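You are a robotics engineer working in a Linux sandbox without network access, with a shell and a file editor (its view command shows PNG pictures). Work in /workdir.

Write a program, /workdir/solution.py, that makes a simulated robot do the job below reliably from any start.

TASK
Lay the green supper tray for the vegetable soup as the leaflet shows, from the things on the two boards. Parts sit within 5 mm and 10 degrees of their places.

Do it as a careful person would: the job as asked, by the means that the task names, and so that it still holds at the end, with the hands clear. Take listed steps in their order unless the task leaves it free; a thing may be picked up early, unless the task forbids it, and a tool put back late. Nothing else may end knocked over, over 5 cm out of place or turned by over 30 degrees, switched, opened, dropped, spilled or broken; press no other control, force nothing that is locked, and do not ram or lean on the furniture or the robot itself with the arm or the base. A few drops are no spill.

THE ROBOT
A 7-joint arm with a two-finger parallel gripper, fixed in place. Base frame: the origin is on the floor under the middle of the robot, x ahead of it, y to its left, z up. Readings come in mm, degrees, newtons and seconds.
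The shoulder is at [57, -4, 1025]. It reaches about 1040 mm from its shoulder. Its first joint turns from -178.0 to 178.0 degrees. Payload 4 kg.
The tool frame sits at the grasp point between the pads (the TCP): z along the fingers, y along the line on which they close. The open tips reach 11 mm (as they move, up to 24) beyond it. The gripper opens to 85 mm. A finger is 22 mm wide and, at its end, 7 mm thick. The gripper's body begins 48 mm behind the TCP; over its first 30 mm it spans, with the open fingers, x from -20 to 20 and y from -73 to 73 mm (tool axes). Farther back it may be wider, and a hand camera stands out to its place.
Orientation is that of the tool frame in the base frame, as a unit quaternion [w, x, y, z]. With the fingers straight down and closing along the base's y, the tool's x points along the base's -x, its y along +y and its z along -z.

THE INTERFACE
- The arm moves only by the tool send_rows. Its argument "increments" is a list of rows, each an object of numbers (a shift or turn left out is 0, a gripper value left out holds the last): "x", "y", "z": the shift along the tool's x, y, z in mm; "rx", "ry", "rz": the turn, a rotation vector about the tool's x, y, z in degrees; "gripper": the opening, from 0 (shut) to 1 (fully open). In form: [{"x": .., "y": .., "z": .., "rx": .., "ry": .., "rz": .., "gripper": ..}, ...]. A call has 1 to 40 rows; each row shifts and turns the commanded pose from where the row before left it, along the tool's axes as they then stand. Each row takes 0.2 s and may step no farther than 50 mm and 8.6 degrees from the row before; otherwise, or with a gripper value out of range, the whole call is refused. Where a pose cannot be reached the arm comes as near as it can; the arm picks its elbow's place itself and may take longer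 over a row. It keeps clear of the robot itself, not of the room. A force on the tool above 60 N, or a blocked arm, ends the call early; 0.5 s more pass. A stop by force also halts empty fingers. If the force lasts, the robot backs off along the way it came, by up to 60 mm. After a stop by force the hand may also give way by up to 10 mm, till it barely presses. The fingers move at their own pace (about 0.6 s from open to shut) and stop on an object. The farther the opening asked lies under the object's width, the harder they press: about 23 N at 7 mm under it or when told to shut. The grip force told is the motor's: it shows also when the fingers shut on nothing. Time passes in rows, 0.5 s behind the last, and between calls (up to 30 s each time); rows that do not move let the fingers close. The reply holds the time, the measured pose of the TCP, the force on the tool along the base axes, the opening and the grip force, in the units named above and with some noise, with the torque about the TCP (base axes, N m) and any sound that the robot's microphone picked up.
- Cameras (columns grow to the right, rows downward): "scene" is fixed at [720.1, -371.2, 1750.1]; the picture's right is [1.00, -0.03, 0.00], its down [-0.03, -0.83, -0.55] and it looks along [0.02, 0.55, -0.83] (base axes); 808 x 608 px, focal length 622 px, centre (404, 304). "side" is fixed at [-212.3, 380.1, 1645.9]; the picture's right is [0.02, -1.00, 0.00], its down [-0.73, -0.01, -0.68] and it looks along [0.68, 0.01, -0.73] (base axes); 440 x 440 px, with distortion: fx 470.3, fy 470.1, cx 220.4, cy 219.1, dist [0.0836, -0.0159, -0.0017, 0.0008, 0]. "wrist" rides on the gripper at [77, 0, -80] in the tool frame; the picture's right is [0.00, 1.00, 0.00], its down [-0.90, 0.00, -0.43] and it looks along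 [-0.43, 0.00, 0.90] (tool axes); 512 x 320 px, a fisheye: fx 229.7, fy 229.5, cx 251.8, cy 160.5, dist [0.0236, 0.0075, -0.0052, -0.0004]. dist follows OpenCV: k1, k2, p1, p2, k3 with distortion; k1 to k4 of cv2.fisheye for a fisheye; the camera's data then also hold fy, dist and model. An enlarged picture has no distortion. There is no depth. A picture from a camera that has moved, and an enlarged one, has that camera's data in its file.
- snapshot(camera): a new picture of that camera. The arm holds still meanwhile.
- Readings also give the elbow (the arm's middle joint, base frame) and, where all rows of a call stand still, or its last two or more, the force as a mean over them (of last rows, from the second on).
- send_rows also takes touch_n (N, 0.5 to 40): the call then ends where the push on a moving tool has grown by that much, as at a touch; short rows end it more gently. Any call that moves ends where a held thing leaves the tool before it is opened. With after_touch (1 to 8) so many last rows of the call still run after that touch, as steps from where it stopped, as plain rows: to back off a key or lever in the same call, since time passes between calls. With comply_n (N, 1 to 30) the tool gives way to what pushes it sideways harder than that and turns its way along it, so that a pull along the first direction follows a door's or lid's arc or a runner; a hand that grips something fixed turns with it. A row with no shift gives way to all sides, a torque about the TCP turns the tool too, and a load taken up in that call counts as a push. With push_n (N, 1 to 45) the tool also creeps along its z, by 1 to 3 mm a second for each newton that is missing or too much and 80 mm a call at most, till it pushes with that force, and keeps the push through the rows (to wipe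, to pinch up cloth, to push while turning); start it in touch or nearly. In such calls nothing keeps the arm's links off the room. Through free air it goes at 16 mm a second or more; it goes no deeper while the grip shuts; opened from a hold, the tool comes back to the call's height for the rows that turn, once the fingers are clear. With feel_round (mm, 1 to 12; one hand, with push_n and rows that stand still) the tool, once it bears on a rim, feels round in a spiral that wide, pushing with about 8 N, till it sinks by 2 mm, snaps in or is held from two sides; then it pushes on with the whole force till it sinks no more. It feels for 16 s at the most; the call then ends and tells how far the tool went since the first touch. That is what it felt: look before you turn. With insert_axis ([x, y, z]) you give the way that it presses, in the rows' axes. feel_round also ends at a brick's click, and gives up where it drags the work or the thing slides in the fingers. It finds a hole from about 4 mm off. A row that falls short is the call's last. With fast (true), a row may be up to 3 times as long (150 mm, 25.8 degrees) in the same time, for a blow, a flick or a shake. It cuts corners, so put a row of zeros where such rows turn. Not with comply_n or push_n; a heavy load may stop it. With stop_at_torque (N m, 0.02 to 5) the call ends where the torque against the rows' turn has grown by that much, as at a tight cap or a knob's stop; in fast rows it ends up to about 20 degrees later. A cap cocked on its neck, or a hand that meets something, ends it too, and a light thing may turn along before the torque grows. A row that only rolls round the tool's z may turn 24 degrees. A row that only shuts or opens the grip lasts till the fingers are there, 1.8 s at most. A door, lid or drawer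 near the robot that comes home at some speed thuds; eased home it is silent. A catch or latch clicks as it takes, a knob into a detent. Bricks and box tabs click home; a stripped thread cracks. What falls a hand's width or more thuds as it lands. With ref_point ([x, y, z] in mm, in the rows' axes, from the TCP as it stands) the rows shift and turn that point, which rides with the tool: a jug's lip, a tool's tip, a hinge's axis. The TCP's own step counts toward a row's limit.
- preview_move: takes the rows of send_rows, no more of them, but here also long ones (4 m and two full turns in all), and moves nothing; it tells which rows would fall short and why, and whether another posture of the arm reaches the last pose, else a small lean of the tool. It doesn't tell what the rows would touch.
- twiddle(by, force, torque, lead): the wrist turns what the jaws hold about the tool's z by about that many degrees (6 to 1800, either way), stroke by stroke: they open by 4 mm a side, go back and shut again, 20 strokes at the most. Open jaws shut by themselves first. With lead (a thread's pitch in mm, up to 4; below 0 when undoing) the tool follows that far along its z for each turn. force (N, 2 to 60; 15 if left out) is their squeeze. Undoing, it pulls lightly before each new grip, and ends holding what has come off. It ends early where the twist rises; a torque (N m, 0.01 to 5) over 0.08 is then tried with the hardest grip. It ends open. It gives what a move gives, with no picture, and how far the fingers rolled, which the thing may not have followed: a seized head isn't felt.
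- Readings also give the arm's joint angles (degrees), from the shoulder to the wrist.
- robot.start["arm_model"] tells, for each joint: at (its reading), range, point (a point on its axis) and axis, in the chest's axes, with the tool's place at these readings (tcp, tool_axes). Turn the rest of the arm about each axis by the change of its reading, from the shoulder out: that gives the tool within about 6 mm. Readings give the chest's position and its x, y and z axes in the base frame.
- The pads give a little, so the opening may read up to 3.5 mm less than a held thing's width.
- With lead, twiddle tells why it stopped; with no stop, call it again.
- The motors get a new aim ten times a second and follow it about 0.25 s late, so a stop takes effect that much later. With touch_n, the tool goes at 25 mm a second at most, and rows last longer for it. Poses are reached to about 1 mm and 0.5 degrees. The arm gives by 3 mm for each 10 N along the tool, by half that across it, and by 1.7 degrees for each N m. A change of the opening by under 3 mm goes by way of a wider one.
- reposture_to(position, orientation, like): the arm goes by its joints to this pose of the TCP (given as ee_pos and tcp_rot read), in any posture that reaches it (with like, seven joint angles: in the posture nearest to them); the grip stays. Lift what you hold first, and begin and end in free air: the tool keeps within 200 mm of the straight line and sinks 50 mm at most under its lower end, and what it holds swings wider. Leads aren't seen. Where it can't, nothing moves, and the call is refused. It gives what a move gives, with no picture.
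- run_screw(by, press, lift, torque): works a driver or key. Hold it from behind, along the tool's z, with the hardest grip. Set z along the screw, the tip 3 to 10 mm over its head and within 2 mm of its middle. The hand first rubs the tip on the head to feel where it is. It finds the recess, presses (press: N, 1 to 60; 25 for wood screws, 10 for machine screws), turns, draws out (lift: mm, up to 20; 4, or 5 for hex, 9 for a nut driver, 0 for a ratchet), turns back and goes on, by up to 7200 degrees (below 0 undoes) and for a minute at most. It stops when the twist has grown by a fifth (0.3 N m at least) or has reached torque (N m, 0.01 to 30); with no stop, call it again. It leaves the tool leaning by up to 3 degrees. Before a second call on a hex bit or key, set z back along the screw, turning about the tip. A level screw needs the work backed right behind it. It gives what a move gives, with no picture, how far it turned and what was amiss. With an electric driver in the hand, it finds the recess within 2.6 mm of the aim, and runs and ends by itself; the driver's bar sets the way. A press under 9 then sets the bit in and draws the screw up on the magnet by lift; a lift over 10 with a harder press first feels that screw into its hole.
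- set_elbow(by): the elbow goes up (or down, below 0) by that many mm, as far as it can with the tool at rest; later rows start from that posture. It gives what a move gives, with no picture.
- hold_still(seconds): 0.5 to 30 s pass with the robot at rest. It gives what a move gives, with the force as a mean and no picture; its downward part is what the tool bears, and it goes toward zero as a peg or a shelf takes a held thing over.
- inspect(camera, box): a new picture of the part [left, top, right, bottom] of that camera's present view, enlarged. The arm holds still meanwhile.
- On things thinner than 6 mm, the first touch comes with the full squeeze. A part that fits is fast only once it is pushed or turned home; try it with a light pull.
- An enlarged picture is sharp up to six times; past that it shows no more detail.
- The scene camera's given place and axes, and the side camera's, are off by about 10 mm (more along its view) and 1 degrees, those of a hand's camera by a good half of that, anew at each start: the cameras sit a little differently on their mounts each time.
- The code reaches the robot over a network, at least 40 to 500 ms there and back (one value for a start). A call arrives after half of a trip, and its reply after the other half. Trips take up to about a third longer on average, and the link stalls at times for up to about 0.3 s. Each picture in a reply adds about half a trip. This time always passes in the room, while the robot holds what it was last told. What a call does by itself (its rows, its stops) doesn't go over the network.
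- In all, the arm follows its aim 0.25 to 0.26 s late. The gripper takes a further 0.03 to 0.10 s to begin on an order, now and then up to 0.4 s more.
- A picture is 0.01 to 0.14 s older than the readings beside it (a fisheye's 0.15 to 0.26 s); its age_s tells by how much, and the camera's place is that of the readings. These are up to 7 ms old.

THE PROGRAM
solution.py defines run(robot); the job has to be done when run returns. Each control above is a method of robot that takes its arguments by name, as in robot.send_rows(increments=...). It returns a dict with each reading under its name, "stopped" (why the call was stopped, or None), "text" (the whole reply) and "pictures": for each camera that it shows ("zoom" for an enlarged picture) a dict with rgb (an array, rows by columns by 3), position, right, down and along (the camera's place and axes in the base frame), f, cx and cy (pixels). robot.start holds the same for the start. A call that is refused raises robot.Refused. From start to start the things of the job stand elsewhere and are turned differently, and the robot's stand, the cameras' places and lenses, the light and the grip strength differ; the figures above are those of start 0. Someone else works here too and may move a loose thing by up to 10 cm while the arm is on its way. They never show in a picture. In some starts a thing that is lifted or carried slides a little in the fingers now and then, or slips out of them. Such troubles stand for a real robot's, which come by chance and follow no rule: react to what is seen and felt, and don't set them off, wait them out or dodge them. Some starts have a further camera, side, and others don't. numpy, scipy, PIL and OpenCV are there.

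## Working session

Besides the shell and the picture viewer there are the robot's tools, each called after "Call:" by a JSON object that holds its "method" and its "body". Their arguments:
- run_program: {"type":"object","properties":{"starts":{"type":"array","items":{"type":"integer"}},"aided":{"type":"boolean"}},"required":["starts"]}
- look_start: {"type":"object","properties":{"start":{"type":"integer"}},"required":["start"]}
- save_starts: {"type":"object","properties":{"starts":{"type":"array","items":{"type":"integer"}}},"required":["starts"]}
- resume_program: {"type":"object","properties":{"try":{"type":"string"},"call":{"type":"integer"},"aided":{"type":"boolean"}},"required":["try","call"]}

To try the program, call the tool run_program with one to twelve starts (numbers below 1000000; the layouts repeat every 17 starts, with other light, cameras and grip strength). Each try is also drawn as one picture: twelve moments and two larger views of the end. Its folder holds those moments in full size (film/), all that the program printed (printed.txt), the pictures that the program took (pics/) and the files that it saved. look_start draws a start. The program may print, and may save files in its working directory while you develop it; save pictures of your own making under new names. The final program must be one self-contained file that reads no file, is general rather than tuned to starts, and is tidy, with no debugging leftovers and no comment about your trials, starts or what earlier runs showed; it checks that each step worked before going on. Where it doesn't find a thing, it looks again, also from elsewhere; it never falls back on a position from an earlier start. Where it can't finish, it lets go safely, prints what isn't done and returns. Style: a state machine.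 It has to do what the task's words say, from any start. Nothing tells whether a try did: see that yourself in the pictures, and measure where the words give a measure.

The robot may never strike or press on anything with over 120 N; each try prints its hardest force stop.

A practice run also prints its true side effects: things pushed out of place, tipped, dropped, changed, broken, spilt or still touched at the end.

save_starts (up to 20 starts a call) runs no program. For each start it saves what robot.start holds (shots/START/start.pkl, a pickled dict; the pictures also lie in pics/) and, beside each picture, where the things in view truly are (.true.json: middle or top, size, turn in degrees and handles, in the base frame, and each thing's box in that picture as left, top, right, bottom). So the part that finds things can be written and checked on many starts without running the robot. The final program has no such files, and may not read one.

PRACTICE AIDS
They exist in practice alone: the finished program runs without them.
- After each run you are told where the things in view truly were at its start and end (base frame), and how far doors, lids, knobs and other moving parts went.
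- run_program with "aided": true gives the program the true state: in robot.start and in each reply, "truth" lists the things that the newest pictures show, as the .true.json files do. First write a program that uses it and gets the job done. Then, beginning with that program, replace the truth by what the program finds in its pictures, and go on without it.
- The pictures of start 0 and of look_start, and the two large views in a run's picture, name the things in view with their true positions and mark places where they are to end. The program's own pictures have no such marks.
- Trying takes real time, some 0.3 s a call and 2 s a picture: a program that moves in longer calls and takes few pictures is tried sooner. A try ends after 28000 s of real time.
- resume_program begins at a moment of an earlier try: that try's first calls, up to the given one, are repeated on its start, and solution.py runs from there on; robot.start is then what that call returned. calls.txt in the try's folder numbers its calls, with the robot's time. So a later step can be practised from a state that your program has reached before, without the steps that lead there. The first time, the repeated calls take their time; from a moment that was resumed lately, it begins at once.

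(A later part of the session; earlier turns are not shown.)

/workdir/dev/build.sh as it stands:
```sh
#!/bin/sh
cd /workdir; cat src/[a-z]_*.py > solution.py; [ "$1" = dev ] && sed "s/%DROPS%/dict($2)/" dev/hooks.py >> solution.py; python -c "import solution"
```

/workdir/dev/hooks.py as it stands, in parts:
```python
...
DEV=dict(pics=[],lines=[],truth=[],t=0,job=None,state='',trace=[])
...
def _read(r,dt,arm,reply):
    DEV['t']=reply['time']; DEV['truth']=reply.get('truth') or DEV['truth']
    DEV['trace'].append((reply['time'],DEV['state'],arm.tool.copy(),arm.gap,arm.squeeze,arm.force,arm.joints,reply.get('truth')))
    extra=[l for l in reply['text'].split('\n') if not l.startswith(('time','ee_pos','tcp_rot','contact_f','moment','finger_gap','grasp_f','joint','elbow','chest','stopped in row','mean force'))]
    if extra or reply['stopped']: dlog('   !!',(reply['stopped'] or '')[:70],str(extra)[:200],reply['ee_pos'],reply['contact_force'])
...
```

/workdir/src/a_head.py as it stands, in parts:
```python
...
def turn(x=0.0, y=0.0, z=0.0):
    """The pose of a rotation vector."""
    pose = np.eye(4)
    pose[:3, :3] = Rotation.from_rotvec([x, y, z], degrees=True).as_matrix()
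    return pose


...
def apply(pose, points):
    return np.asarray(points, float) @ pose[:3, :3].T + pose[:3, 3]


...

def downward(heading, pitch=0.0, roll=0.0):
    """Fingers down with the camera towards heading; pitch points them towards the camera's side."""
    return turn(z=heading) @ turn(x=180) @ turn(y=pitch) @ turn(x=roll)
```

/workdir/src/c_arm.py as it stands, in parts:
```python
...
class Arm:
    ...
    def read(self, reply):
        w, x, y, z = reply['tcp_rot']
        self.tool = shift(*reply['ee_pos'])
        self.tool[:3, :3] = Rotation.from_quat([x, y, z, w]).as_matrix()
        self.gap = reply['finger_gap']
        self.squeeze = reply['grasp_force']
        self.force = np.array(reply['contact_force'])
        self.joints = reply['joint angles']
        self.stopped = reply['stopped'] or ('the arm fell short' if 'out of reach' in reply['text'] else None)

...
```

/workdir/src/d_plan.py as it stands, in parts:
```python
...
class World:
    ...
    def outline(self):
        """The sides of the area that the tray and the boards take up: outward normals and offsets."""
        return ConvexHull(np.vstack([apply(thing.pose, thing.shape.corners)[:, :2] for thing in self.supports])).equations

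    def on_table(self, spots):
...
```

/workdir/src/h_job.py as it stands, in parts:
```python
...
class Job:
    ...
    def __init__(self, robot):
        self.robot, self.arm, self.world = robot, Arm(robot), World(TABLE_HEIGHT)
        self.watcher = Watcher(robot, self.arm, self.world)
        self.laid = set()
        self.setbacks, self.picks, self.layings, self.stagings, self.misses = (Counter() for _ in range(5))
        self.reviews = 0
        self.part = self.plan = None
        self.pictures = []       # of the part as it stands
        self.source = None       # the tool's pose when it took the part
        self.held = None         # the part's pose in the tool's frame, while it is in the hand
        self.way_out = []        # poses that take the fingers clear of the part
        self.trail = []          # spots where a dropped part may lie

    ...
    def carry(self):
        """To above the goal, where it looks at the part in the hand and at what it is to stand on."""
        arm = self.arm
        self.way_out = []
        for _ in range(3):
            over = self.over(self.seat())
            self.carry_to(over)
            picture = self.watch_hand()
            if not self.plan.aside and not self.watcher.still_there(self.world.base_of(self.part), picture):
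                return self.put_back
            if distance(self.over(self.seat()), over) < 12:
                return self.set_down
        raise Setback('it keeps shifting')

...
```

```bash
cd /workdir; grep -n "downward(" src/*.py | cut -c1-170; cat > /tmp/e1.py <<'E'
from dev.ed import *
sub('src/a_head.py','def downward(heading, pitch=0.0, roll=0.0):','def downward(heading, pitch=0.0):')
sub('src/a_head.py',' @ turn(y=pitch) @ turn(x=roll)',' @ turn(y=pitch)')
sub('src/c_arm.py',"""        self.force = np.array(reply['contact_force'])
""","")
sub('dev/hooks.py',"    DEV['t']=reply['time'];","    arm.force=np.array(reply['contact_force']); DEV['t']=reply['time'];")
sub('src/h_job.py','''        arm = self.arm
        self.way_out = []
        for _ in range(3):''','''        self.way_out = []
        for _ in range(3):''')
sub('src/d_plan.py','''        return ConvexHull(np.vstack([apply(thing.pose, thing.shape.corners)[:, :2] for thing in self.supports])).equations
''','''        corners = np.vstack([apply(thing.pose, thing.shape.corners) for thing in self.supports])
        return ConvexHull(corners[:, :2]).equations
''')
E
PYTHONPATH=$PYTHONPATH:/workdir python /tmp/e1.py; sh dev/build.sh; tail -5 solution.py; cat dev/score.py; cp solution.py /workdir/dev/plain_v1.py
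```

```text
src/a_head.py:83:def downward(heading, pitch=0.0, roll=0.0):
src/c_arm.py:20:            @ downward(heading_a * (1 - s) + heading_b * s) for s in shares]
src/d_plan.py:260:    tool = shift(*contact) @ downward(heading, pitch)
src/d_plan.py:274:                @ downward(90 + flip) @ shift(z=depth - fingertip(4)))
src/g_watch.py:44:            tool = downward(bearing(target) + aside + turned, SIGHT_PITCH + slant + steeper)
        self.leave()


def run(robot):
    Job(robot).run()
import sys,pickle,numpy as np
WANT=dict(block=(0,66.5,0),olive=(-73,66.5),salt=(-24,66.5),pepper=(24,66.5),almond=(73,66.5),saucer=(-82.8,-31),bowl=(-82.8,-31),rack=(97.8,-31,0),t1=(97.8,-56.5,0),t2=(97.8,-31,0),t3=(97.8,-5.5,0),spoon=(13,-37.2,-90))
def score(v):
    v=list(v); tx,ty,tw=v[:3]; v=v[3:]; a=np.radians(tw); R=np.array([[np.cos(a),np.sin(a)],[-np.sin(a),np.cos(a)]]); got={}
    for k,w in WANT.items():
        g=v[:len(w)]; v=v[len(w):]; got[k]=[*(R@(np.array(g[:2])-(tx,ty))),*[x-tw for x in g[2:]]]
    for k,g in zip(('t1','t2','t3'),sorted([got[k] for k in('t1','t2','t3')],key=lambda g:g[1])): got[k]=g
    d={k:np.hypot(*np.subtract(got[k][:2],w[:2])) for k,w in WANT.items()}; an={k:abs((got[k][2]-w[2]+(180 if k=='spoon' else 90))%(360 if k=='spoon' else 180)-(180 if k=='spoon' else 90)) for k,w in WANT.items() if len(w)>2}
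    print('max %.1f mm %.0f deg |'%(max(d.values()),max(an.values())),' '.join(f'{k} {x:.1f}' for k,x in d.items()))
for arg in sys.argv[1:]:
    if arg.startswith('runs'):
        last={}
        for t in pickle.load(open(arg+'/trace.pkl','rb')):
            for q in t[-1] or []: last[q['name']]=q
            ts=[q for q in t[-1] or [] if q['name']=='toast half']
            if len(ts)==3: T=ts
        v=[]
        for n,y in (('green supper tray',1),('cruet block',1),('olive oil cruet',0),('salt pot',0),('pepper pot',0),('almond oil cruet',0),('yellow saucer',0),('yellow bowl',0),('toast rack',1)): v+=last[n]['centre'][:2]+[last[n]['yaw']]*y
        for q in T+[last['yellow spoon']]: v+=q['centre'][:2]+[q['yaw']]
        print(arg[5:],end=' '); score(v)
    else: score(map(float,arg.split()))
```

Call:
{"method": "run_program", "body": {"starts": [200,201,202,203], "aided": false}}

```text
start 200: the program ran to its end; ended at 1313 s after 538 calls; force stops 0; side effects: none; picture: runs/027_start200/film.png
truly, at the start (base frame, mm): green supper tray middle [530.0, 320.0, 738.0], turned -41.0 degrees; cruet block middle [805.0, 161.0, 752.0], turned -45.0 degrees; olive oil cruet middle [692.0, 167.0, 797.0], turned -45.0 degrees; salt pot middle [642.0, 117.0, 769.0], turned -45.0 degrees; pepper pot middle [741.0, 118.0, 769.0], turned -45.0 degrees; almond oil cruet middle [692.0, 68.0, 797.0], turned -45.0 degrees; yellow saucer middle [247.0, 633.0, 749.0], turned -37.0 degrees; yellow bowl middle [366.0, 546.0, 766.0], turned -37.0 degrees; toast rack middle [301.0, 460.0, 754.0], turned 53.0 degrees; toast half middle [769.0, -22.0, 768.0], turned -45.0 degrees; toast half middle [794.0, 4.0, 768.0], turned -45.0 degrees; toast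 half middle [820.0, 29.0, 768.0], turned -45.0 degrees; yellow spoon middle [195.0, 537.0, 750.0], turned -37.0 degrees; beech board middle [282.0, 559.0, 734.0], turned -37.0 degrees
truly, at the end (base frame, mm): green supper tray middle [530.0, 320.0, 738.0], turned -41.0 degrees; cruet block middle [574.0, 370.0, 747.0], turned -42.0 degrees; olive oil cruet middle [519.0, 417.0, 798.0], turned -42.0 degrees; salt pot middle [557.0, 385.0, 770.0], turned -42.0 degrees; pepper pot middle [594.0, 354.0, 770.0], turned -42.0 degrees; almond oil cruet middle [629.0, 322.0, 798.0], turned -41.0 degrees; yellow saucer middle [447.0, 352.0, 744.0], turned -41.0 degrees; yellow bowl middle [447.0, 352.0, 765.0], turned -41.0 degrees; toast rack middle [584.0, 233.0, 749.0], turned -41.0 degrees; toast half middle [568.0, 214.0, 769.0], turned -42.0 degrees; toast half middle [584.0, 234.0, 769.0], turned -41.0 degrees; toast half middle [600.0, 253.0, 769.0], turned -41.0 degrees; yellow spoon middle [515.0, 284.0, 745.0], turned -132.0 degrees; beech board middle [774.0, 94.0, 742.0], turned -45.0 degrees; bread plate middle [728.0, 468.0, 749.0], turned -45.0 degrees; bread slice middle [746.0, 473.0, 769.0]
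saucer: the fingers met something beside it
The tray is laid.

start 201: the program ran to its end; ended at 1206 s after 475 calls; force stops 0; side effects: none; picture: runs/027_start201/film.png
truly, at the start (base frame, mm): green supper tray middle [533.0, 320.0, 738.0], turned -43.0 degrees; cruet block middle [809.0, 122.0, 752.0], turned -46.0 degrees; olive oil cruet middle [696.0, 131.0, 797.0], turned -46.0 degrees; salt pot middle [645.0, 83.0, 769.0], turned -46.0 degrees; pepper pot middle [744.0, 81.0, 769.0], turned -46.0 degrees; almond oil cruet middle [694.0, 32.0, 797.0], turned -46.0 degrees; yellow saucer middle [264.0, 678.0, 749.0], turned -49.0 degrees; yellow bowl middle [361.0, 568.0, 766.0], turned -49.0 degrees; toast rack middle [280.0, 498.0, 754.0], turned 41.0 degrees; toast half middle [768.0, -60.0, 768.0], turned -46.0 degrees; toast half middle [794.0, -35.0, 768.0], turned -46.0 degrees; toast half middle [820.0, -10.0, 768.0], turned -46.0 degrees; yellow spoon middle [193.0, 595.0, 750.0], turned -49.0 degrees
truly, at the end (base frame, mm): green supper tray middle [533.0, 320.0, 738.0], turned -43.0 degrees; cruet block middle [579.0, 368.0, 747.0], turned -43.0 degrees; olive oil cruet middle [526.0, 418.0, 798.0], turned -43.0 degrees; salt pot middle [563.0, 384.0, 770.0], turned -43.0 degrees; pepper pot middle [597.0, 351.0, 770.0], turned -43.0 degrees; almond oil cruet middle [633.0, 319.0, 798.0], turned -43.0 degrees; yellow saucer middle [451.0, 354.0, 744.0], turned -44.0 degrees; yellow bowl middle [451.0, 355.0, 765.0], turned -43.0 degrees; toast rack middle [583.0, 231.0, 749.0], turned -43.0 degrees; toast half middle [566.0, 213.0, 769.0], turned -43.0 degrees; toast half middle [583.0, 232.0,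 769.0], turned -43.0 degrees; toast half middle [601.0, 249.0, 769.0], turned -44.0 degrees; yellow spoon middle [518.0, 284.0, 745.0], turned -133.0 degrees; beech board middle [776.0, 56.0, 742.0], turned -46.0 degrees; bread plate middle [728.0, 468.0, 749.0], turned -45.0 degrees; bread slice middle [746.0, 473.0, 769.0]
The tray is laid.

start 202: the program ran to its end; ended at 1228 s after 463 calls; force stops 0; side effects: none; picture: runs/027_start202/film.png
truly, at the start (base frame, mm): green supper tray middle [517.0, 320.0, 738.0], turned -45.0 degrees; cruet block middle [813.0, 136.0, 752.0], turned -52.0 degrees; olive oil cruet middle [701.0, 156.0, 797.0], turned -52.0 degrees; salt pot middle [646.0, 113.0, 769.0], turned -52.0 degrees; pepper pot middle [745.0, 101.0, 769.0], turned -52.0 degrees; almond oil cruet middle [690.0, 58.0, 797.0], turned -52.0 degrees; yellow saucer middle [290.0, 655.0, 749.0], turned -54.0 degrees; yellow bowl middle [379.0, 538.0, 766.0], turned -54.0 degrees; toast rack middle [292.0, 474.0, 754.0], turned 36.0 degrees; toast half middle [755.0, -41.0, 768.0], turned -52.0 degrees; toast half middle [783.0, -19.0, 768.0], turned -52.0 degrees; toast half middle [812.0, 4.0, 768.0], turned -52.0 degrees; yellow spoon middle [213.0, 578.0, 750.0], turned -54.0 degrees; beech board middle [773.0, 73.0, 742.0], turned -52.0 degrees
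truly, at the end (base frame, mm): green supper tray middle [517.0, 319.0, 738.0], turned -45.0 degrees; cruet block middle [565.0, 367.0, 747.0], turned -44.0 degrees; olive oil cruet middle [513.0, 419.0, 798.0], turned -44.0 degrees; salt pot middle [548.0, 384.0, 770.0], turned -44.0 degrees; pepper pot middle [583.0, 349.0, 770.0], turned -45.0 degrees; almond oil cruet middle [618.0, 317.0, 798.0], turned -45.0 degrees; yellow saucer middle [436.0, 355.0, 744.0], turned -45.0 degrees; yellow bowl middle [437.0, 355.0, 765.0], turned -45.0 degrees; toast rack middle [564.0, 228.0, 749.0], turned -45.0 degrees; toast half middle [546.0, 211.0, 769.0], turned -45.0 degrees; toast half middle [582.0, 247.0, 769.0], turned -45.0 degrees; toast half middle [564.0, 229.0, 769.0], turned -45.0 degrees; yellow spoon middle [502.0, 284.0, 745.0], turned -135.0 degrees; beech board middle [773.0, 73.0, 742.0], turned -52.0 degrees; bread plate middle [728.0, 468.0, 749.0], turned -45.0 degrees; bread slice middle [746.0, 473.0, 769.0]
The tray is laid.

start 203: the program ran to its end; ended at 1199 s after 449 calls; force stops 0; side effects: none; picture: runs/027_start203/film.png
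truly, at the start (base frame, mm): green supper tray middle [512.0, 329.0, 738.0], turned -41.0 degrees; cruet block middle [777.0, 133.0, 752.0], turned -46.0 degrees; olive oil cruet middle [664.0, 142.0, 797.0], turned -46.0 degrees; salt pot middle [614.0, 93.0, 769.0], turned -46.0 degrees; pepper pot middle [712.0, 92.0, 769.0], turned -46.0 degrees; almond oil cruet middle [662.0, 43.0, 797.0], turned -46.0 degrees; yellow saucer middle [264.0, 660.0, 749.0], turned -55.0 degrees; yellow bowl middle [349.0, 540.0, 766.0], turned -55.0 degrees; toast rack middle [260.0, 479.0, 754.0], turned 35.0 degrees; toast half middle [737.0, -48.0, 768.0], turned -46.0 degrees; toast half middle [763.0, -23.0, 768.0], turned -46.0 degrees; toast half middle [789.0, 2.0, 768.0], turned -46.0 degrees; yellow spoon middle [184.0, 585.0, 750.0], turned -55.0 degrees; beech board middle [273.0, 579.0, 734.0], turned -55.0 degrees
truly, at the end (base frame, mm): green supper tray middle [512.0, 328.0, 738.0], turned -41.0 degrees; cruet block middle [555.0, 380.0, 747.0], turned -41.0 degrees; olive oil cruet middle [501.0, 427.0, 798.0], turned -39.0 degrees; salt pot middle [537.0, 395.0, 770.0], turned -35.0 degrees; pepper pot middle [574.0, 364.0, 770.0], turned -41.0 degrees; almond oil cruet middle [610.0, 331.0, 798.0], turned -41.0 degrees; yellow saucer middle [428.0, 358.0, 744.0], turned -42.0 degrees; yellow bowl middle [428.0, 360.0, 765.0], turned -41.0 degrees; toast rack middle [565.0, 239.0, 749.0], turned -41.0 degrees; toast half middle [548.0, 221.0, 769.0], turned -41.0 degrees; toast half middle [582.0, 259.0, 769.0], turned -41.0 degrees; toast half middle [565.0, 240.0, 769.0], turned -41.0 degrees; yellow spoon middle [498.0, 293.0, 745.0], turned -131.0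 degrees; beech board middle [744.0, 67.0, 742.0], turned -46.0 degrees; bread plate middle [728.0, 468.0, 749.0], turned -45.0 degrees; bread slice middle [746.0, 473.0, 769.0]
The tray is laid.
```

```bash
cd /workdir; ls runs/027_start200 | head -20; python -m dev.score '530 320 -41 574 370 -42 519 417 557 385 594 354 629 322 447 352 447 352 584 233 -41 568 214 -42 584 234 -41 600 253 -41 515 284 -132' '533 320 -43 579 368 -43 526 418 563 384 597 351 633 319 451 354 451 355 583 231 -43 566 213 -43 583 232 -43 601 249 -44 518 284 -133' '517 319 -45 565 367 -44 513 419 548 384 583 349 618 317 436 355 437 355 564 228 -45 546 211 -45 582 247 -45 564 229 -45 502 284 -135' '512 328 -41 555 380 -41 501 427 537 395 574 364 610 331 428 358 428 360 565 239 -41 548 221 -41 582 259 -41 565 240 -41 498 293 -131'
```

```text
calls.txt
film
film.png
pics
printed.txt
solution.py
max 2.3 mm 1 deg | block 0.4 olive 1.2 salt 1.8 pepper 2.3 almond 0.4 saucer 1.1 bowl 1.1 rack 0.8 t1 1.5 t2 1.6 t3 1.3 spoon 0.7
max 2.4 mm 1 deg | block 0.9 olive 1.1 salt 2.4 pepper 1.7 almond 1.3 saucer 0.4 bowl 1.2 rack 0.5 t1 1.0 t2 1.4 t3 0.4 spoon 0.9
max 3.5 mm 1 deg | block 1.4 olive 1.5 salt 1.4 pepper 2.0 almond 3.5 saucer 0.8 bowl 0.8 rack 0.2 t1 1.1 t2 1.1 t3 1.1 spoon 2.2
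max 1.9 mm 0 deg | block 1.9 olive 1.0 salt 1.2 pepper 1.6 almond 1.0 saucer 1.5 bowl 1.6 rack 1.5 t1 0.8 t2 0.6 t3 0.7 spoon 1.7
```

View /workdir/runs/027_start200/film.png

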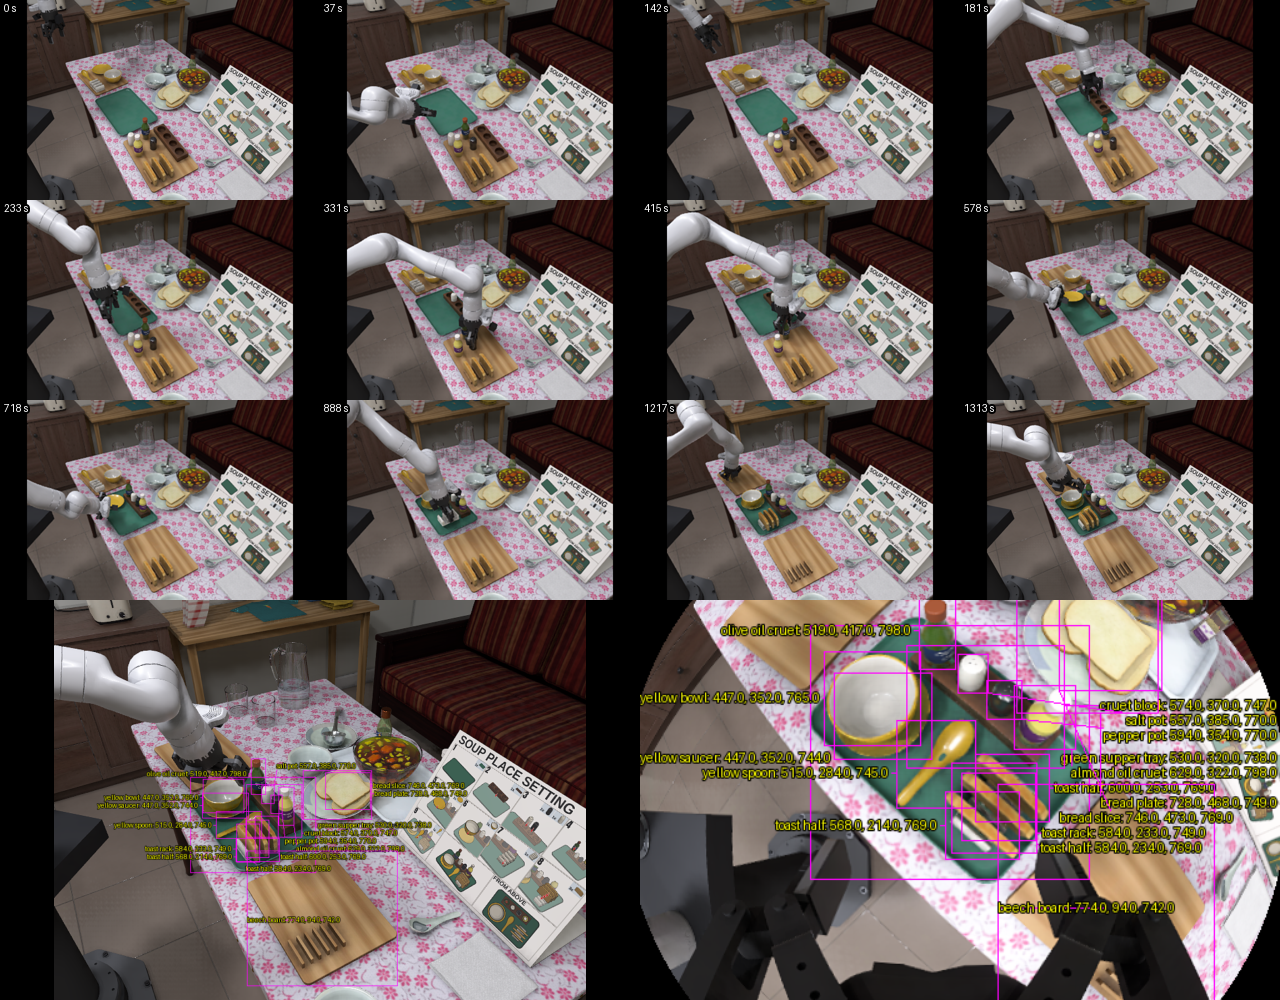

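Call:
{"method": "run_program", "body": {"starts": [204,205,206,207], "aided": false}}

```text
start 204: the program ran to its end; ended at 1383 s after 531 calls; force stops 0; side effects: none; picture: runs/028_start204/film.png
truly, at the start (base frame, mm): green supper tray middle [525.0, 327.0, 738.0], turned -41.0 degrees; cruet block middle [813.0, 150.0, 752.0], turned -46.0 degrees; olive oil cruet middle [700.0, 159.0, 797.0], turned -46.0 degrees; salt pot middle [650.0, 110.0, 769.0], turned -46.0 degrees; pepper pot middle [749.0, 108.0, 769.0], turned -46.0 degrees; almond oil cruet middle [698.0, 60.0, 797.0], turned -46.0 degrees; yellow saucer middle [288.0, 665.0, 749.0], turned -50.0 degrees; yellow bowl middle [384.0, 553.0, 766.0], turned -50.0 degrees; toast rack middle [301.0, 484.0, 754.0], turned 40.0 degrees; toast half middle [773.0, -32.0, 768.0], turned -46.0 degrees; toast half middle [799.0, -7.0, 768.0], turned -46.0 degrees; toast half middle [825.0, 18.0, 768.0], turned -46.0 degrees; yellow spoon middle [216.0, 583.0, 750.0], turned -50.0 degrees; beech board middle [305.0, 585.0, 734.0], turned -50.0 degrees; soup spoon middle [638.0, 557.0, 768.0], turned -48.0 degrees; soup bowl middle [618.0, 575.0, 758.0], turned -45.0 degrees
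truly, at the end (base frame, mm): green supper tray middle [524.0, 326.0, 738.0], turned -41.0 degrees; cruet block middle [569.0, 378.0, 747.0], turned -41.0 degrees; olive oil cruet middle [514.0, 426.0, 798.0], turned -40.0 degrees; salt pot middle [552.0, 394.0, 770.0], turned -47.0 degrees; pepper pot middle [589.0, 362.0, 770.0], turned -41.0 degrees; almond oil cruet middle [624.0, 331.0, 798.0], turned -40.0 degrees; yellow saucer middle [440.0, 357.0, 744.0], turned -42.0 degrees; yellow bowl middle [441.0, 357.0, 765.0], turned -42.0 degrees; toast rack middle [578.0, 239.0, 749.0], turned -41.0 degrees; toast half middle [577.0, 240.0, 769.0], turned -41.0 degrees; toast half middle [595.0, 259.0, 769.0], turned -41.0 degrees; toast half middle [562.0, 220.0, 769.0], turned -42.0 degrees; yellow spoon middle [509.0, 291.0, 745.0], turned -132.0 degrees; beech board middle [781.0, 85.0, 742.0], turned -46.0 degrees; bread plate middle [728.0, 467.0, 749.0], turned -45.0 degrees; bread slice middle [746.0, 473.0, 769.0]
The tray is laid.

start 205: the program ran to its end; ended at 1250 s after 504 calls; force stops 0; side effects: none; picture: runs/028_start205/film.png
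truly, at the start (base frame, mm): green supper tray middle [498.0, 321.0, 738.0], turned -45.0 degrees; cruet block middle [806.0, 158.0, 752.0], turned -44.0 degrees; olive oil cruet middle [693.0, 164.0, 797.0], turned -44.0 degrees; salt pot middle [644.0, 114.0, 769.0], turned -44.0 degrees; pepper pot middle [743.0, 115.0, 769.0], turned -44.0 degrees; almond oil cruet middle [694.0, 65.0, 797.0], turned -44.0 degrees; yellow saucer middle [261.0, 663.0, 749.0], turned -49.0 degrees; yellow bowl middle [358.0, 553.0, 766.0], turned -49.0 degrees; toast rack middle [277.0, 483.0, 754.0], turned 41.0 degrees; toast half middle [771.0, -25.0, 768.0], turned -44.0 degrees; toast half middle [796.0, 1.0, 768.0], turned -44.0 degrees; toast half middle [822.0, 26.0, 768.0], turned -44.0 degrees; yellow spoon middle [190.0, 580.0, 750.0], turned -49.0 degrees
truly, at the end (base frame, mm): green supper tray middle [497.0, 321.0, 738.0], turned -45.0 degrees; cruet block middle [546.0, 367.0, 747.0], turned -45.0 degrees; olive oil cruet middle [496.0, 419.0, 798.0], turned -45.0 degrees; salt pot middle [529.0, 385.0, 770.0], turned -45.0 degrees; pepper pot middle [564.0, 350.0, 770.0], turned -46.0 degrees; almond oil cruet middle [598.0, 315.0, 798.0], turned -45.0 degrees; yellow saucer middle [418.0, 358.0, 744.0], turned -47.0 degrees; yellow bowl middle [418.0, 359.0, 765.0], turned -45.0 degrees; toast rack middle [544.0, 229.0, 749.0], turned -45.0 degrees; toast half middle [526.0, 212.0, 769.0], turned -45.0 degrees; toast half middle [546.0, 229.0, 769.0], turned -45.0 degrees; toast half middle [562.0, 248.0, 769.0], turned -46.0 degrees; yellow spoon middle [481.0, 285.0, 745.0], turned -135.0 degrees; beech board middle [775.0, 91.0, 742.0], turned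 -44.0 degrees; bread plate middle [728.0, 468.0, 749.0], turned -45.0 degrees; bread slice middle [746.0, 473.0, 769.0]
The tray is laid.

start 206: the program ran to its end; ended at 1104 s after 446 calls; force stops 0; side effects: none; picture: runs/028_start206/film.png
truly, at the start (base frame, mm): green supper tray middle [534.0, 337.0, 738.0], turned -47.0 degrees; cruet block middle [795.0, 137.0, 752.0], turned -48.0 degrees; olive oil cruet middle [683.0, 150.0, 797.0], turned -48.0 degrees; salt pot middle [631.0, 103.0, 769.0], turned -48.0 degrees; pepper pot middle [730.0, 98.0, 769.0], turned -48.0 degrees; almond oil cruet middle [678.0, 51.0, 797.0], turned -48.0 degrees; yellow saucer middle [251.0, 651.0, 749.0], turned -42.0 degrees; yellow bowl middle [361.0, 554.0, 766.0], turned -42.0 degrees; toast rack middle [288.0, 474.0, 754.0], turned 48.0 degrees; toast half middle [749.0, -44.0, 768.0], turned -48.0 degrees; toast half middle [776.0, -19.0, 768.0], turned -48.0 degrees; toast half middle [803.0, 5.0, 768.0], turned -48.0 degrees; yellow spoon middle [190.0, 560.0, 750.0], turned -42.0 degrees; soup spoon middle [638.0, 557.0, 768.0], turned -48.0 degrees; bread slice middle [746.0, 473.0, 769.0]; bread plate middle [728.0, 468.0, 749.0], turned -45.0 degrees
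truly, at the end (base frame, mm): green supper tray middle [534.0, 337.0, 738.0], turned -47.0 degrees; cruet block middle [583.0, 384.0, 747.0], turned -47.0 degrees; olive oil cruet middle [534.0, 436.0, 798.0], turned -47.0 degrees; salt pot middle [568.0, 401.0, 770.0], turned -47.0 degrees; pepper pot middle [601.0, 367.0, 770.0], turned -47.0 degrees; almond oil cruet middle [633.0, 331.0, 798.0], turned -46.0 degrees; yellow saucer middle [455.0, 377.0, 744.0], turned -49.0 degrees; yellow bowl middle [455.0, 378.0, 765.0], turned -47.0 degrees; toast rack middle [579.0, 244.0, 749.0], turned -47.0 degrees; toast half middle [560.0, 227.0, 769.0], turned -47.0 degrees; toast half middle [578.0, 245.0, 769.0], turned -47.0 degrees; toast half middle [597.0, 262.0, 769.0], turned -47.0 degrees; yellow spoon middle [516.0, 302.0, 745.0], turned -137.0 degrees; beech board middle [760.0, 71.0, 742.0], turned -48.0 degrees; bread plate middle [728.0, 468.0, 749.0], turned -45.0 degrees; bread slice middle [746.0, 473.0, 769.0]
The tray is laid.

start 207: the program ran to its end; ended at 1541 s after 573 calls; force stops 0; side effects: none; picture: runs/028_start207/film.png
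truly, at the start (base frame, mm): green supper tray middle [552.0, 319.0, 738.0], turned -46.0 degrees; cruet block middle [787.0, 130.0, 752.0], turned -44.0 degrees; olive oil cruet middle [673.0, 135.0, 797.0], turned -44.0 degrees; salt pot middle [625.0, 84.0, 769.0], turned -44.0 degrees; pepper pot middle [724.0, 86.0, 769.0], turned -44.0 degrees; almond oil cruet middle [675.0, 36.0, 797.0], turned -44.0 degrees; yellow saucer middle [269.0, 634.0, 749.0], turned -46.0 degrees; yellow bowl middle [373.0, 530.0, 766.0], turned -46.0 degrees; toast rack middle [295.0, 455.0, 754.0], turned 44.0 degrees; toast half middle [754.0, -53.0, 768.0], turned -44.0 degrees; toast half middle [779.0, -27.0, 768.0], turned -44.0 degrees; toast half middle [804.0, -1.0, 768.0], turned -44.0 degrees; yellow spoon middle [203.0, 547.0, 750.0], turned -46.0 degrees; soup spoon middle [638.0, 557.0, 768.0], turned -48.0 degrees; bread slice middle [746.0, 473.0, 769.0]; bread plate middle [728.0, 468.0, 749.0], turned -45.0 degrees
truly, at the end (base frame, mm): green supper tray middle [552.0, 319.0, 738.0], turned -46.0 degrees; cruet block middle [601.0, 365.0, 747.0], turned -46.0 degrees; olive oil cruet middle [550.0, 418.0, 798.0], turned -45.0 degrees; salt pot middle [586.0, 382.0, 770.0], turned -46.0 degrees; pepper pot middle [619.0, 349.0, 770.0], turned -46.0 degrees; almond oil cruet middle [652.0, 313.0, 798.0], turned -43.0 degrees; yellow saucer middle [473.0, 356.0, 744.0], turned -68.0 degrees; yellow bowl middle [472.0, 358.0, 765.0], turned -27.0 degrees; toast rack middle [597.0, 227.0, 749.0], turned -46.0 degrees; toast half middle [578.0, 210.0, 769.0], turned -46.0 degrees; toast half middle [598.0, 228.0, 769.0], turned -46.0 degrees; toast half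 middle [616.0, 246.0, 769.0], turned -46.0 degrees; yellow spoon middle [534.0, 285.0, 745.0], turned -136.0 degrees; beech board middle [756.0, 62.0, 742.0], turned -44.0 degrees; bread plate middle [728.0, 468.0, 749.0], turned -45.0 degrees; bread slice middle [746.0, 473.0, 769.0]
cruet block: the fingers met something beside it
almond oil cruet: it is not to be seen in the hand
almond oil cruet: it is not to be seen in the hand
almond oil cruet: it is not to be seen in the hand
bowl: the arm fell short
bowl: it slipped out of the fingers
The tray is laid.
```

```bash
cd /workdir; python -m dev.score '524 326 -41 569 378 -41 514 426 552 394 589 362 624 331 440 357 441 357 578 239 -41 577 240 -41 595 259 -41 562 220 -42 509 291 -132' '497 321 -45 546 367 -45 496 419 529 385 564 350 598 315 418 358 418 359 544 229 -45 526 212 -45 546 229 -45 562 248 -46 481 285 -135' '534 337 -47 583 384 -47 534 436 568 401 601 367 633 331 455 377 455 378 579 244 -47 560 227 -47 578 245 -47 597 262 -47 516 302 -137' '552 319 -46 601 365 -46 550 418 586 382 619 349 652 313 473 356 472 358 597 227 -46 578 210 -46 598 228 -46 616 246 -46 534 285 -136'; head -c 1500 runs/028_start207/calls.txt; ls runs/028_start207/pics | wc -l; ls runs/028_start207/pics | head -5
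```

```text
max 3.6 mm 1 deg | block 2.3 olive 2.4 salt 3.2 pepper 3.6 almond 3.0 saucer 1.2 bowl 0.2 rack 0.8 t1 1.5 t2 1.6 t3 1.5 spoon 1.7
max 3.7 mm 1 deg | block 2.2 olive 3.7 salt 1.9 pepper 3.2 almond 2.7 saucer 1.5 bowl 2.0 rack 1.0 t1 0.2 t2 2.0 t3 0.3 spoon 1.2
max 3.0 mm 0 deg | block 1.7 olive 1.2 salt 2.0 pepper 3.0 almond 2.1 saucer 0.6 bowl 1.6 rack 1.0 t1 0.6 t2 0.7 t3 0.4 spoon 0.4
max 2.9 mm 0 deg | block 1.2 olive 0.9 salt 2.9 pepper 2.7 almond 1.5 saucer 1.3 bowl 1.0 rack 0.6 t1 1.4 t2 1.0 t3 1.2 spoon 1.2
1 0.3 s inspect
2 14.0 s reposture_to
3 15.1 s send_rows
4 19.1 s send_rows
5 19.5 s inspect
6 24.2 s send_rows
7 24.6 s inspect
8 28.6 s send_rows
9 29.1 s inspect
10 34.7 s send_rows
11 35.1 s inspect
12 38.5 s send_rows
13 38.9 s inspect
14 43.8 s send_rows
15 44.2 s inspect
16 48.3 s send_rows
17 48.7 s inspect
18 53.1 s send_rows
19 53.6 s inspect
20 89.9 s send_rows
21 90.3 s inspect
22 95.2 s send_rows
23 95.6 s inspect
24 102.7 s send_rows
25 103.2 s inspect
26 110.6 s send_rows
27 111.1 s inspect
28 115.8 s send_rows
29 116.5 s inspect
30 123.6 s send_rows
31 124.0 s inspect
32 155.4 s send_rows
33 162.7 s send_rows
34 163.1 s inspect
35 166.5 s preview_move
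36 167.8 s send_rows
37 172.8 s send_rows
38 173.2 s inspect
39 175.4 s send_rows
40 177.2 s send_rows
41 178.9 s send_rows
42 180.6 s send_rows
43 182.9 s send_rows
44 184.0 s send_rows
45 186.3 s send_rows
46 187.7 s send_rows
47 193.1 s send_rows
48 193.5 s inspect
49 197.4 s send_rows
50 197.8 s inspect
51 202.9 s send_rows
52 203.3 s inspect
53 211.1 s send_rows
54 211.6 s inspect
55 218.0 s preview_move
56 219.4 s send_rows
57 226.8 s send_rows
58 227.3 s inspect
59 229.9 s send_rows
60 231.6 s send_rows
61 233.0 s send_rows
62 235.5 s send_rows
63 236.0 s inspect
64 238.7 s send_rows
65 240.8 s send_rows
66 241.2 s inspect
67 250.0 s send_rows
68 250.4 s inspect
69 252.5 s send_rows
70 254.2 s send_rows
71 255.9 s send_rows
72 257.7 s send_rows
73 259.6 s send_rows
74 261.4 s send_rows
75 263.1 s send_rows300
000_scene.json
000_scene.png
000_side.json
000_side.png
000_wrist.json
```

Call:
{"method": "run_program", "body": {"starts": [208,209,210,211], "aided": false}}

```text
start 208: the program ran to its end; ended at 1248 s after 523 calls; force stops 0; side effects: none; picture: runs/029_start208/film.png
truly, at the start (base frame, mm): green supper tray middle [498.0, 299.0, 738.0], turned -45.0 degrees; cruet block middle [816.0, 139.0, 752.0], turned -47.0 degrees; olive oil cruet middle [704.0, 151.0, 797.0], turned -47.0 degrees; salt pot middle [652.0, 104.0, 769.0], turned -47.0 degrees; pepper pot middle [751.0, 100.0, 769.0], turned -47.0 degrees; almond oil cruet middle [700.0, 52.0, 797.0], turned -47.0 degrees; yellow saucer middle [253.0, 666.0, 749.0], turned -49.0 degrees; yellow bowl middle [351.0, 556.0, 766.0], turned -49.0 degrees; toast rack middle [269.0, 486.0, 754.0], turned 41.0 degrees; toast half middle [772.0, -41.0, 768.0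], turned -47.0 degrees; toast half middle [799.0, -17.0, 768.0], turned -47.0 degrees; toast half middle [825.0, 7.0, 768.0], turned -47.0 degrees; yellow spoon middle [182.0, 583.0, 750.0], turned -49.0 degrees; beech board middle [782.0, 74.0, 742.0], turned -47.0 degrees
truly, at the end (base frame, mm): green supper tray middle [498.0, 299.0, 738.0], turned -45.0 degrees; cruet block middle [544.0, 348.0, 747.0], turned -45.0 degrees; olive oil cruet middle [492.0, 401.0, 798.0], turned -45.0 degrees; salt pot middle [527.0, 366.0, 770.0], turned -41.0 degrees; pepper pot middle [562.0, 331.0, 770.0], turned -45.0 degrees; almond oil cruet middle [597.0, 297.0, 798.0], turned -45.0 degrees; yellow saucer middle [417.0, 338.0, 744.0], turned -46.0 degrees; yellow bowl middle [417.0, 339.0, 765.0], turned -45.0 degrees; toast rack middle [545.0, 207.0, 749.0], turned -45.0 degrees; toast half middle [527.0, 190.0, 769.0], turned -45.0 degrees; toast half middle [545.0, 207.0, 769.0], turned -45.0 degrees; toast half middle [564.0, 226.0, 769.0], turned -45.0 degrees; yellow spoon middle [482.0, 264.0, 745.0], turned -135.0 degrees; beech board middle [782.0, 74.0, 742.0], turned -47.0 degrees
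salt pot: it is no longer where it was
salt pot: it stops short of its place
The tray is laid.

start 209: the program ran to its end; ended at 1148 s after 495 calls; force stops 0; side effects: none; picture: runs/029_start209/film.png
truly, at the start (base frame, mm): green supper tray middle [540.0, 299.0, 738.0], turned -37.0 degrees; cruet block middle [809.0, 131.0, 752.0], turned -44.0 degrees; olive oil cruet middle [695.0, 137.0, 797.0], turned -44.0 degrees; salt pot middle [646.0, 87.0, 769.0], turned -44.0 degrees; pepper pot middle [745.0, 88.0, 769.0], turned -44.0 degrees; almond oil cruet middle [696.0, 38.0, 797.0], turned -44.0 degrees; yellow saucer middle [254.0, 644.0, 749.0], turned -38.0 degrees; yellow bowl middle [371.0, 555.0, 766.0], turned -38.0 degrees; toast rack middle [305.0, 470.0, 754.0], turned 52.0 degrees; toast half middle [774.0, -52.0, 768.0], turned -44.0 degrees; toast half middle [799.0, -26.0, 768.0], turned -44.0 degrees; toast half middle [824.0, 0.0, 768.0], turned -44.0 degrees; yellow spoon middle [201.0, 549.0, 750.0], turned -38.0 degrees; beech board middle [777.0, 64.0, 742.0], turned -44.0 degrees
truly, at the end (base frame, mm): green supper tray middle [540.0, 298.0, 738.0], turned -37.0 degrees; cruet block middle [581.0, 352.0, 747.0], turned -37.0 degrees; olive oil cruet middle [522.0, 396.0, 798.0], turned -36.0 degrees; salt pot middle [562.0, 367.0, 770.0], turned -37.0 degrees; pepper pot middle [601.0, 338.0, 770.0], turned -36.0 degrees; almond oil cruet middle [639.0, 308.0, 798.0], turned -36.0 degrees; yellow saucer middle [454.0, 323.0, 744.0], turned -37.0 degrees; yellow bowl middle [454.0, 323.0, 765.0], turned -36.0 degrees; toast rack middle [600.0, 215.0, 749.0], turned -37.0 degrees; toast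 half middle [585.0, 195.0, 769.0], turned -37.0 degrees; toast half middle [601.0, 215.0, 769.0], turned -37.0 degrees; toast half middle [615.0, 236.0, 769.0], turned -36.0 degrees; yellow spoon middle [529.0, 261.0, 745.0], turned -127.0 degrees; beech board middle [778.0, 65.0, 742.0], turned -44.0 degrees; bread plate middle [728.0, 468.0, 749.0], turned -45.0 degrees; bread slice middle [746.0, 473.0, 769.0]
The tray is laid.

start 210: the program ran to its end; ended at 1125 s after 452 calls; force stops 0; side effects: none; picture: runs/029_start210/film.png
truly, at the start (base frame, mm): green supper tray middle [529.0, 310.0, 738.0], turned -41.0 degrees; cruet block middle [822.0, 139.0, 752.0], turned -48.0 degrees; olive oil cruet middle [710.0, 151.0, 797.0], turned -48.0 degrees; salt pot middle [658.0, 104.0, 769.0], turned -48.0 degrees; pepper pot middle [757.0, 100.0, 769.0], turned -48.0 degrees; almond oil cruet middle [705.0, 52.0, 797.0], turned -48.0 degrees; yellow saucer middle [233.0, 641.0, 749.0], turned -45.0 degrees; yellow bowl middle [338.0, 539.0, 766.0], turned -45.0 degrees; toast rack middle [261.0, 462.0, 754.0], turned 45.0 degrees; toast half middle [777.0, -42.0, 768.0], turned -48.0 degrees; toast half middle [803.0, -17.0, 768.0], turned -48.0 degrees; toast half middle [830.0, 7.0, 768.0], turned -48.0 degrees; yellow spoon middle [167.0, 554.0, 750.0], turned -45.0 degrees; beech board middle [787.0, 73.0, 742.0], turned -48.0 degrees
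truly, at the end (base frame, mm): green supper tray middle [529.0, 310.0, 738.0], turned -41.0 degrees; cruet block middle [573.0, 361.0, 747.0], turned -41.0 degrees; olive oil cruet middle [519.0, 410.0, 798.0], turned -41.0 degrees; salt pot middle [556.0, 377.0, 770.0], turned -41.0 degrees; pepper pot middle [592.0, 345.0, 770.0], turned -41.0 degrees; almond oil cruet middle [629.0, 313.0, 798.0], turned -41.0 degrees; yellow saucer middle [446.0, 343.0, 744.0], turned -42.0 degrees; yellow bowl middle [446.0, 343.0, 765.0], turned -41.0 degrees; toast rack middle [582.0, 222.0, 749.0], turned -41.0 degrees; toast half middle [582.0, 223.0, 769.0], turned -41.0 degrees; toast half middle [600.0, 242.0, 769.0], turned -41.0 degrees; toast half middle [566.0, 203.0, 769.0], turned -41.0 degrees; yellow spoon middle [514.0, 274.0, 745.0], turned -131.0 degrees; beech board middle [788.0, 74.0, 742.0], turned -48.0 degrees; bread plate middle [728.0, 468.0, 749.0], turned -45.0 degrees; bread slice middle [746.0, 473.0, 769.0]
The tray is laid.

start 211: the program ran to its end; ended at 1123 s after 473 calls; force stops 0; side effects: none; picture: runs/029_start211/film.png
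truly, at the start (base frame, mm): green supper tray middle [517.0, 325.0, 738.0], turned -40.0 degrees; cruet block middle [807.0, 155.0, 752.0], turned -47.0 degrees; olive oil cruet middle [694.0, 166.0, 797.0], turned -47.0 degrees; salt pot middle [643.0, 119.0, 769.0], turned -47.0 degrees; pepper pot middle [742.0, 115.0, 769.0], turned -47.0 degrees; almond oil cruet middle [691.0, 67.0, 797.0], turned -47.0 degrees; yellow saucer middle [248.0, 647.0, 749.0], turned -50.0 degrees; yellow bowl middle [345.0, 536.0, 766.0], turned -50.0 degrees; toast rack middle [262.0, 466.0, 754.0], turned 40.0 degrees; toast half middle [763.0, -26.0, 768.0], turned -47.0 degrees; toast half middle [790.0, -2.0, 768.0], turned -47.0 degrees; toast half middle [816.0, 23.0, 768.0], turned -47.0 degrees; yellow spoon middle [176.0, 564.0, 750.0], turned -50.0 degrees; bread slice middle [746.0, 473.0, 769.0]; bread plate middle [728.0, 468.0, 749.0], turned -45.0 degrees; soup spoon middle [638.0, 557.0, 768.0], turned -48.0 degrees
truly, at the end (base frame, mm): green supper tray middle [517.0, 325.0, 738.0], turned -40.0 degrees; cruet block middle [560.0, 376.0, 747.0], turned -40.0 degrees; olive oil cruet middle [505.0, 423.0, 798.0], turned -40.0 degrees; salt pot middle [542.0, 391.0, 770.0], turned -40.0 degrees; pepper pot middle [579.0, 362.0, 770.0], turned -34.0 degrees; almond oil cruet middle [617.0, 329.0, 798.0], turned -41.0 degrees; yellow saucer middle [433.0, 353.0, 744.0], turned -41.0 degrees; yellow bowl middle [434.0, 354.0, 765.0], turned -40.0 degrees; toast rack middle [572.0, 238.0, 749.0], turned -40.0 degrees; toast half middle [555.0, 220.0, 769.0], turned -40.0 degrees; toast half middle [573.0, 238.0, 769.0], turned -40.0 degrees; toast half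 middle [588.0, 258.0, 769.0], turned -40.0 degrees; yellow spoon middle [504.0, 289.0, 745.0], turned -130.0 degrees; beech board middle [773.0, 89.0, 742.0], turned -47.0 degrees; bread plate middle [728.0, 468.0, 749.0], turned -45.0 degrees; bread slice middle [746.0, 473.0, 769.0]
pepper pot: it is no longer where it was
The tray is laid.
```

```bash
cd /workdir; python -m dev.score '498 299 -45 544 348 -45 492 401 527 366 562 331 597 297 417 338 417 339 545 207 -45 527 190 -45 545 207 -45 564 226 -45 482 264 -135' '540 298 -37 581 352 -37 522 396 562 367 601 338 639 308 454 323 454 323 600 215 -37 585 195 -37 601 215 -37 615 236 -36 529 261 -127' '529 310 -41 573 361 -41 519 410 556 377 592 345 629 313 446 343 446 343 582 222 -41 582 223 -41 600 242 -41 566 203 -41 514 274 -131' '517 325 -40 560 376 -40 505 423 542 391 579 362 617 329 433 353 434 354 572 238 -40 555 220 -40 573 238 -40 588 258 -40 504 289 -130'; sh dev/build.sh dev ""
```

```text
max 3.6 mm 0 deg | block 2.2 olive 3.6 salt 3.2 pepper 1.9 almond 2.6 saucer 2.4 bowl 3.4 rack 1.0 t1 0.2 t2 1.0 t3 0.7 spoon 1.2
max 2.3 mm 1 deg | block 1.3 olive 1.0 salt 1.8 pepper 2.3 almond 1.1 saucer 1.2 bowl 1.2 rack 0.8 t1 1.3 t2 1.7 t3 1.3 spoon 1.1
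max 2.4 mm 0 deg | block 0.9 olive 2.4 salt 1.8 pepper 1.4 almond 1.5 saucer 2.1 bowl 2.1 rack 0.6 t1 0.3 t2 0.7 t3 0.9 spoon 0.7
max 1.7 mm 0 deg | block 0.3 olive 1.2 salt 0.7 pepper 1.7 almond 1.3 saucer 1.6 bowl 0.6 rack 0.4 t1 1.3 t2 1.1 t3 0.4 spoon 1.3
```

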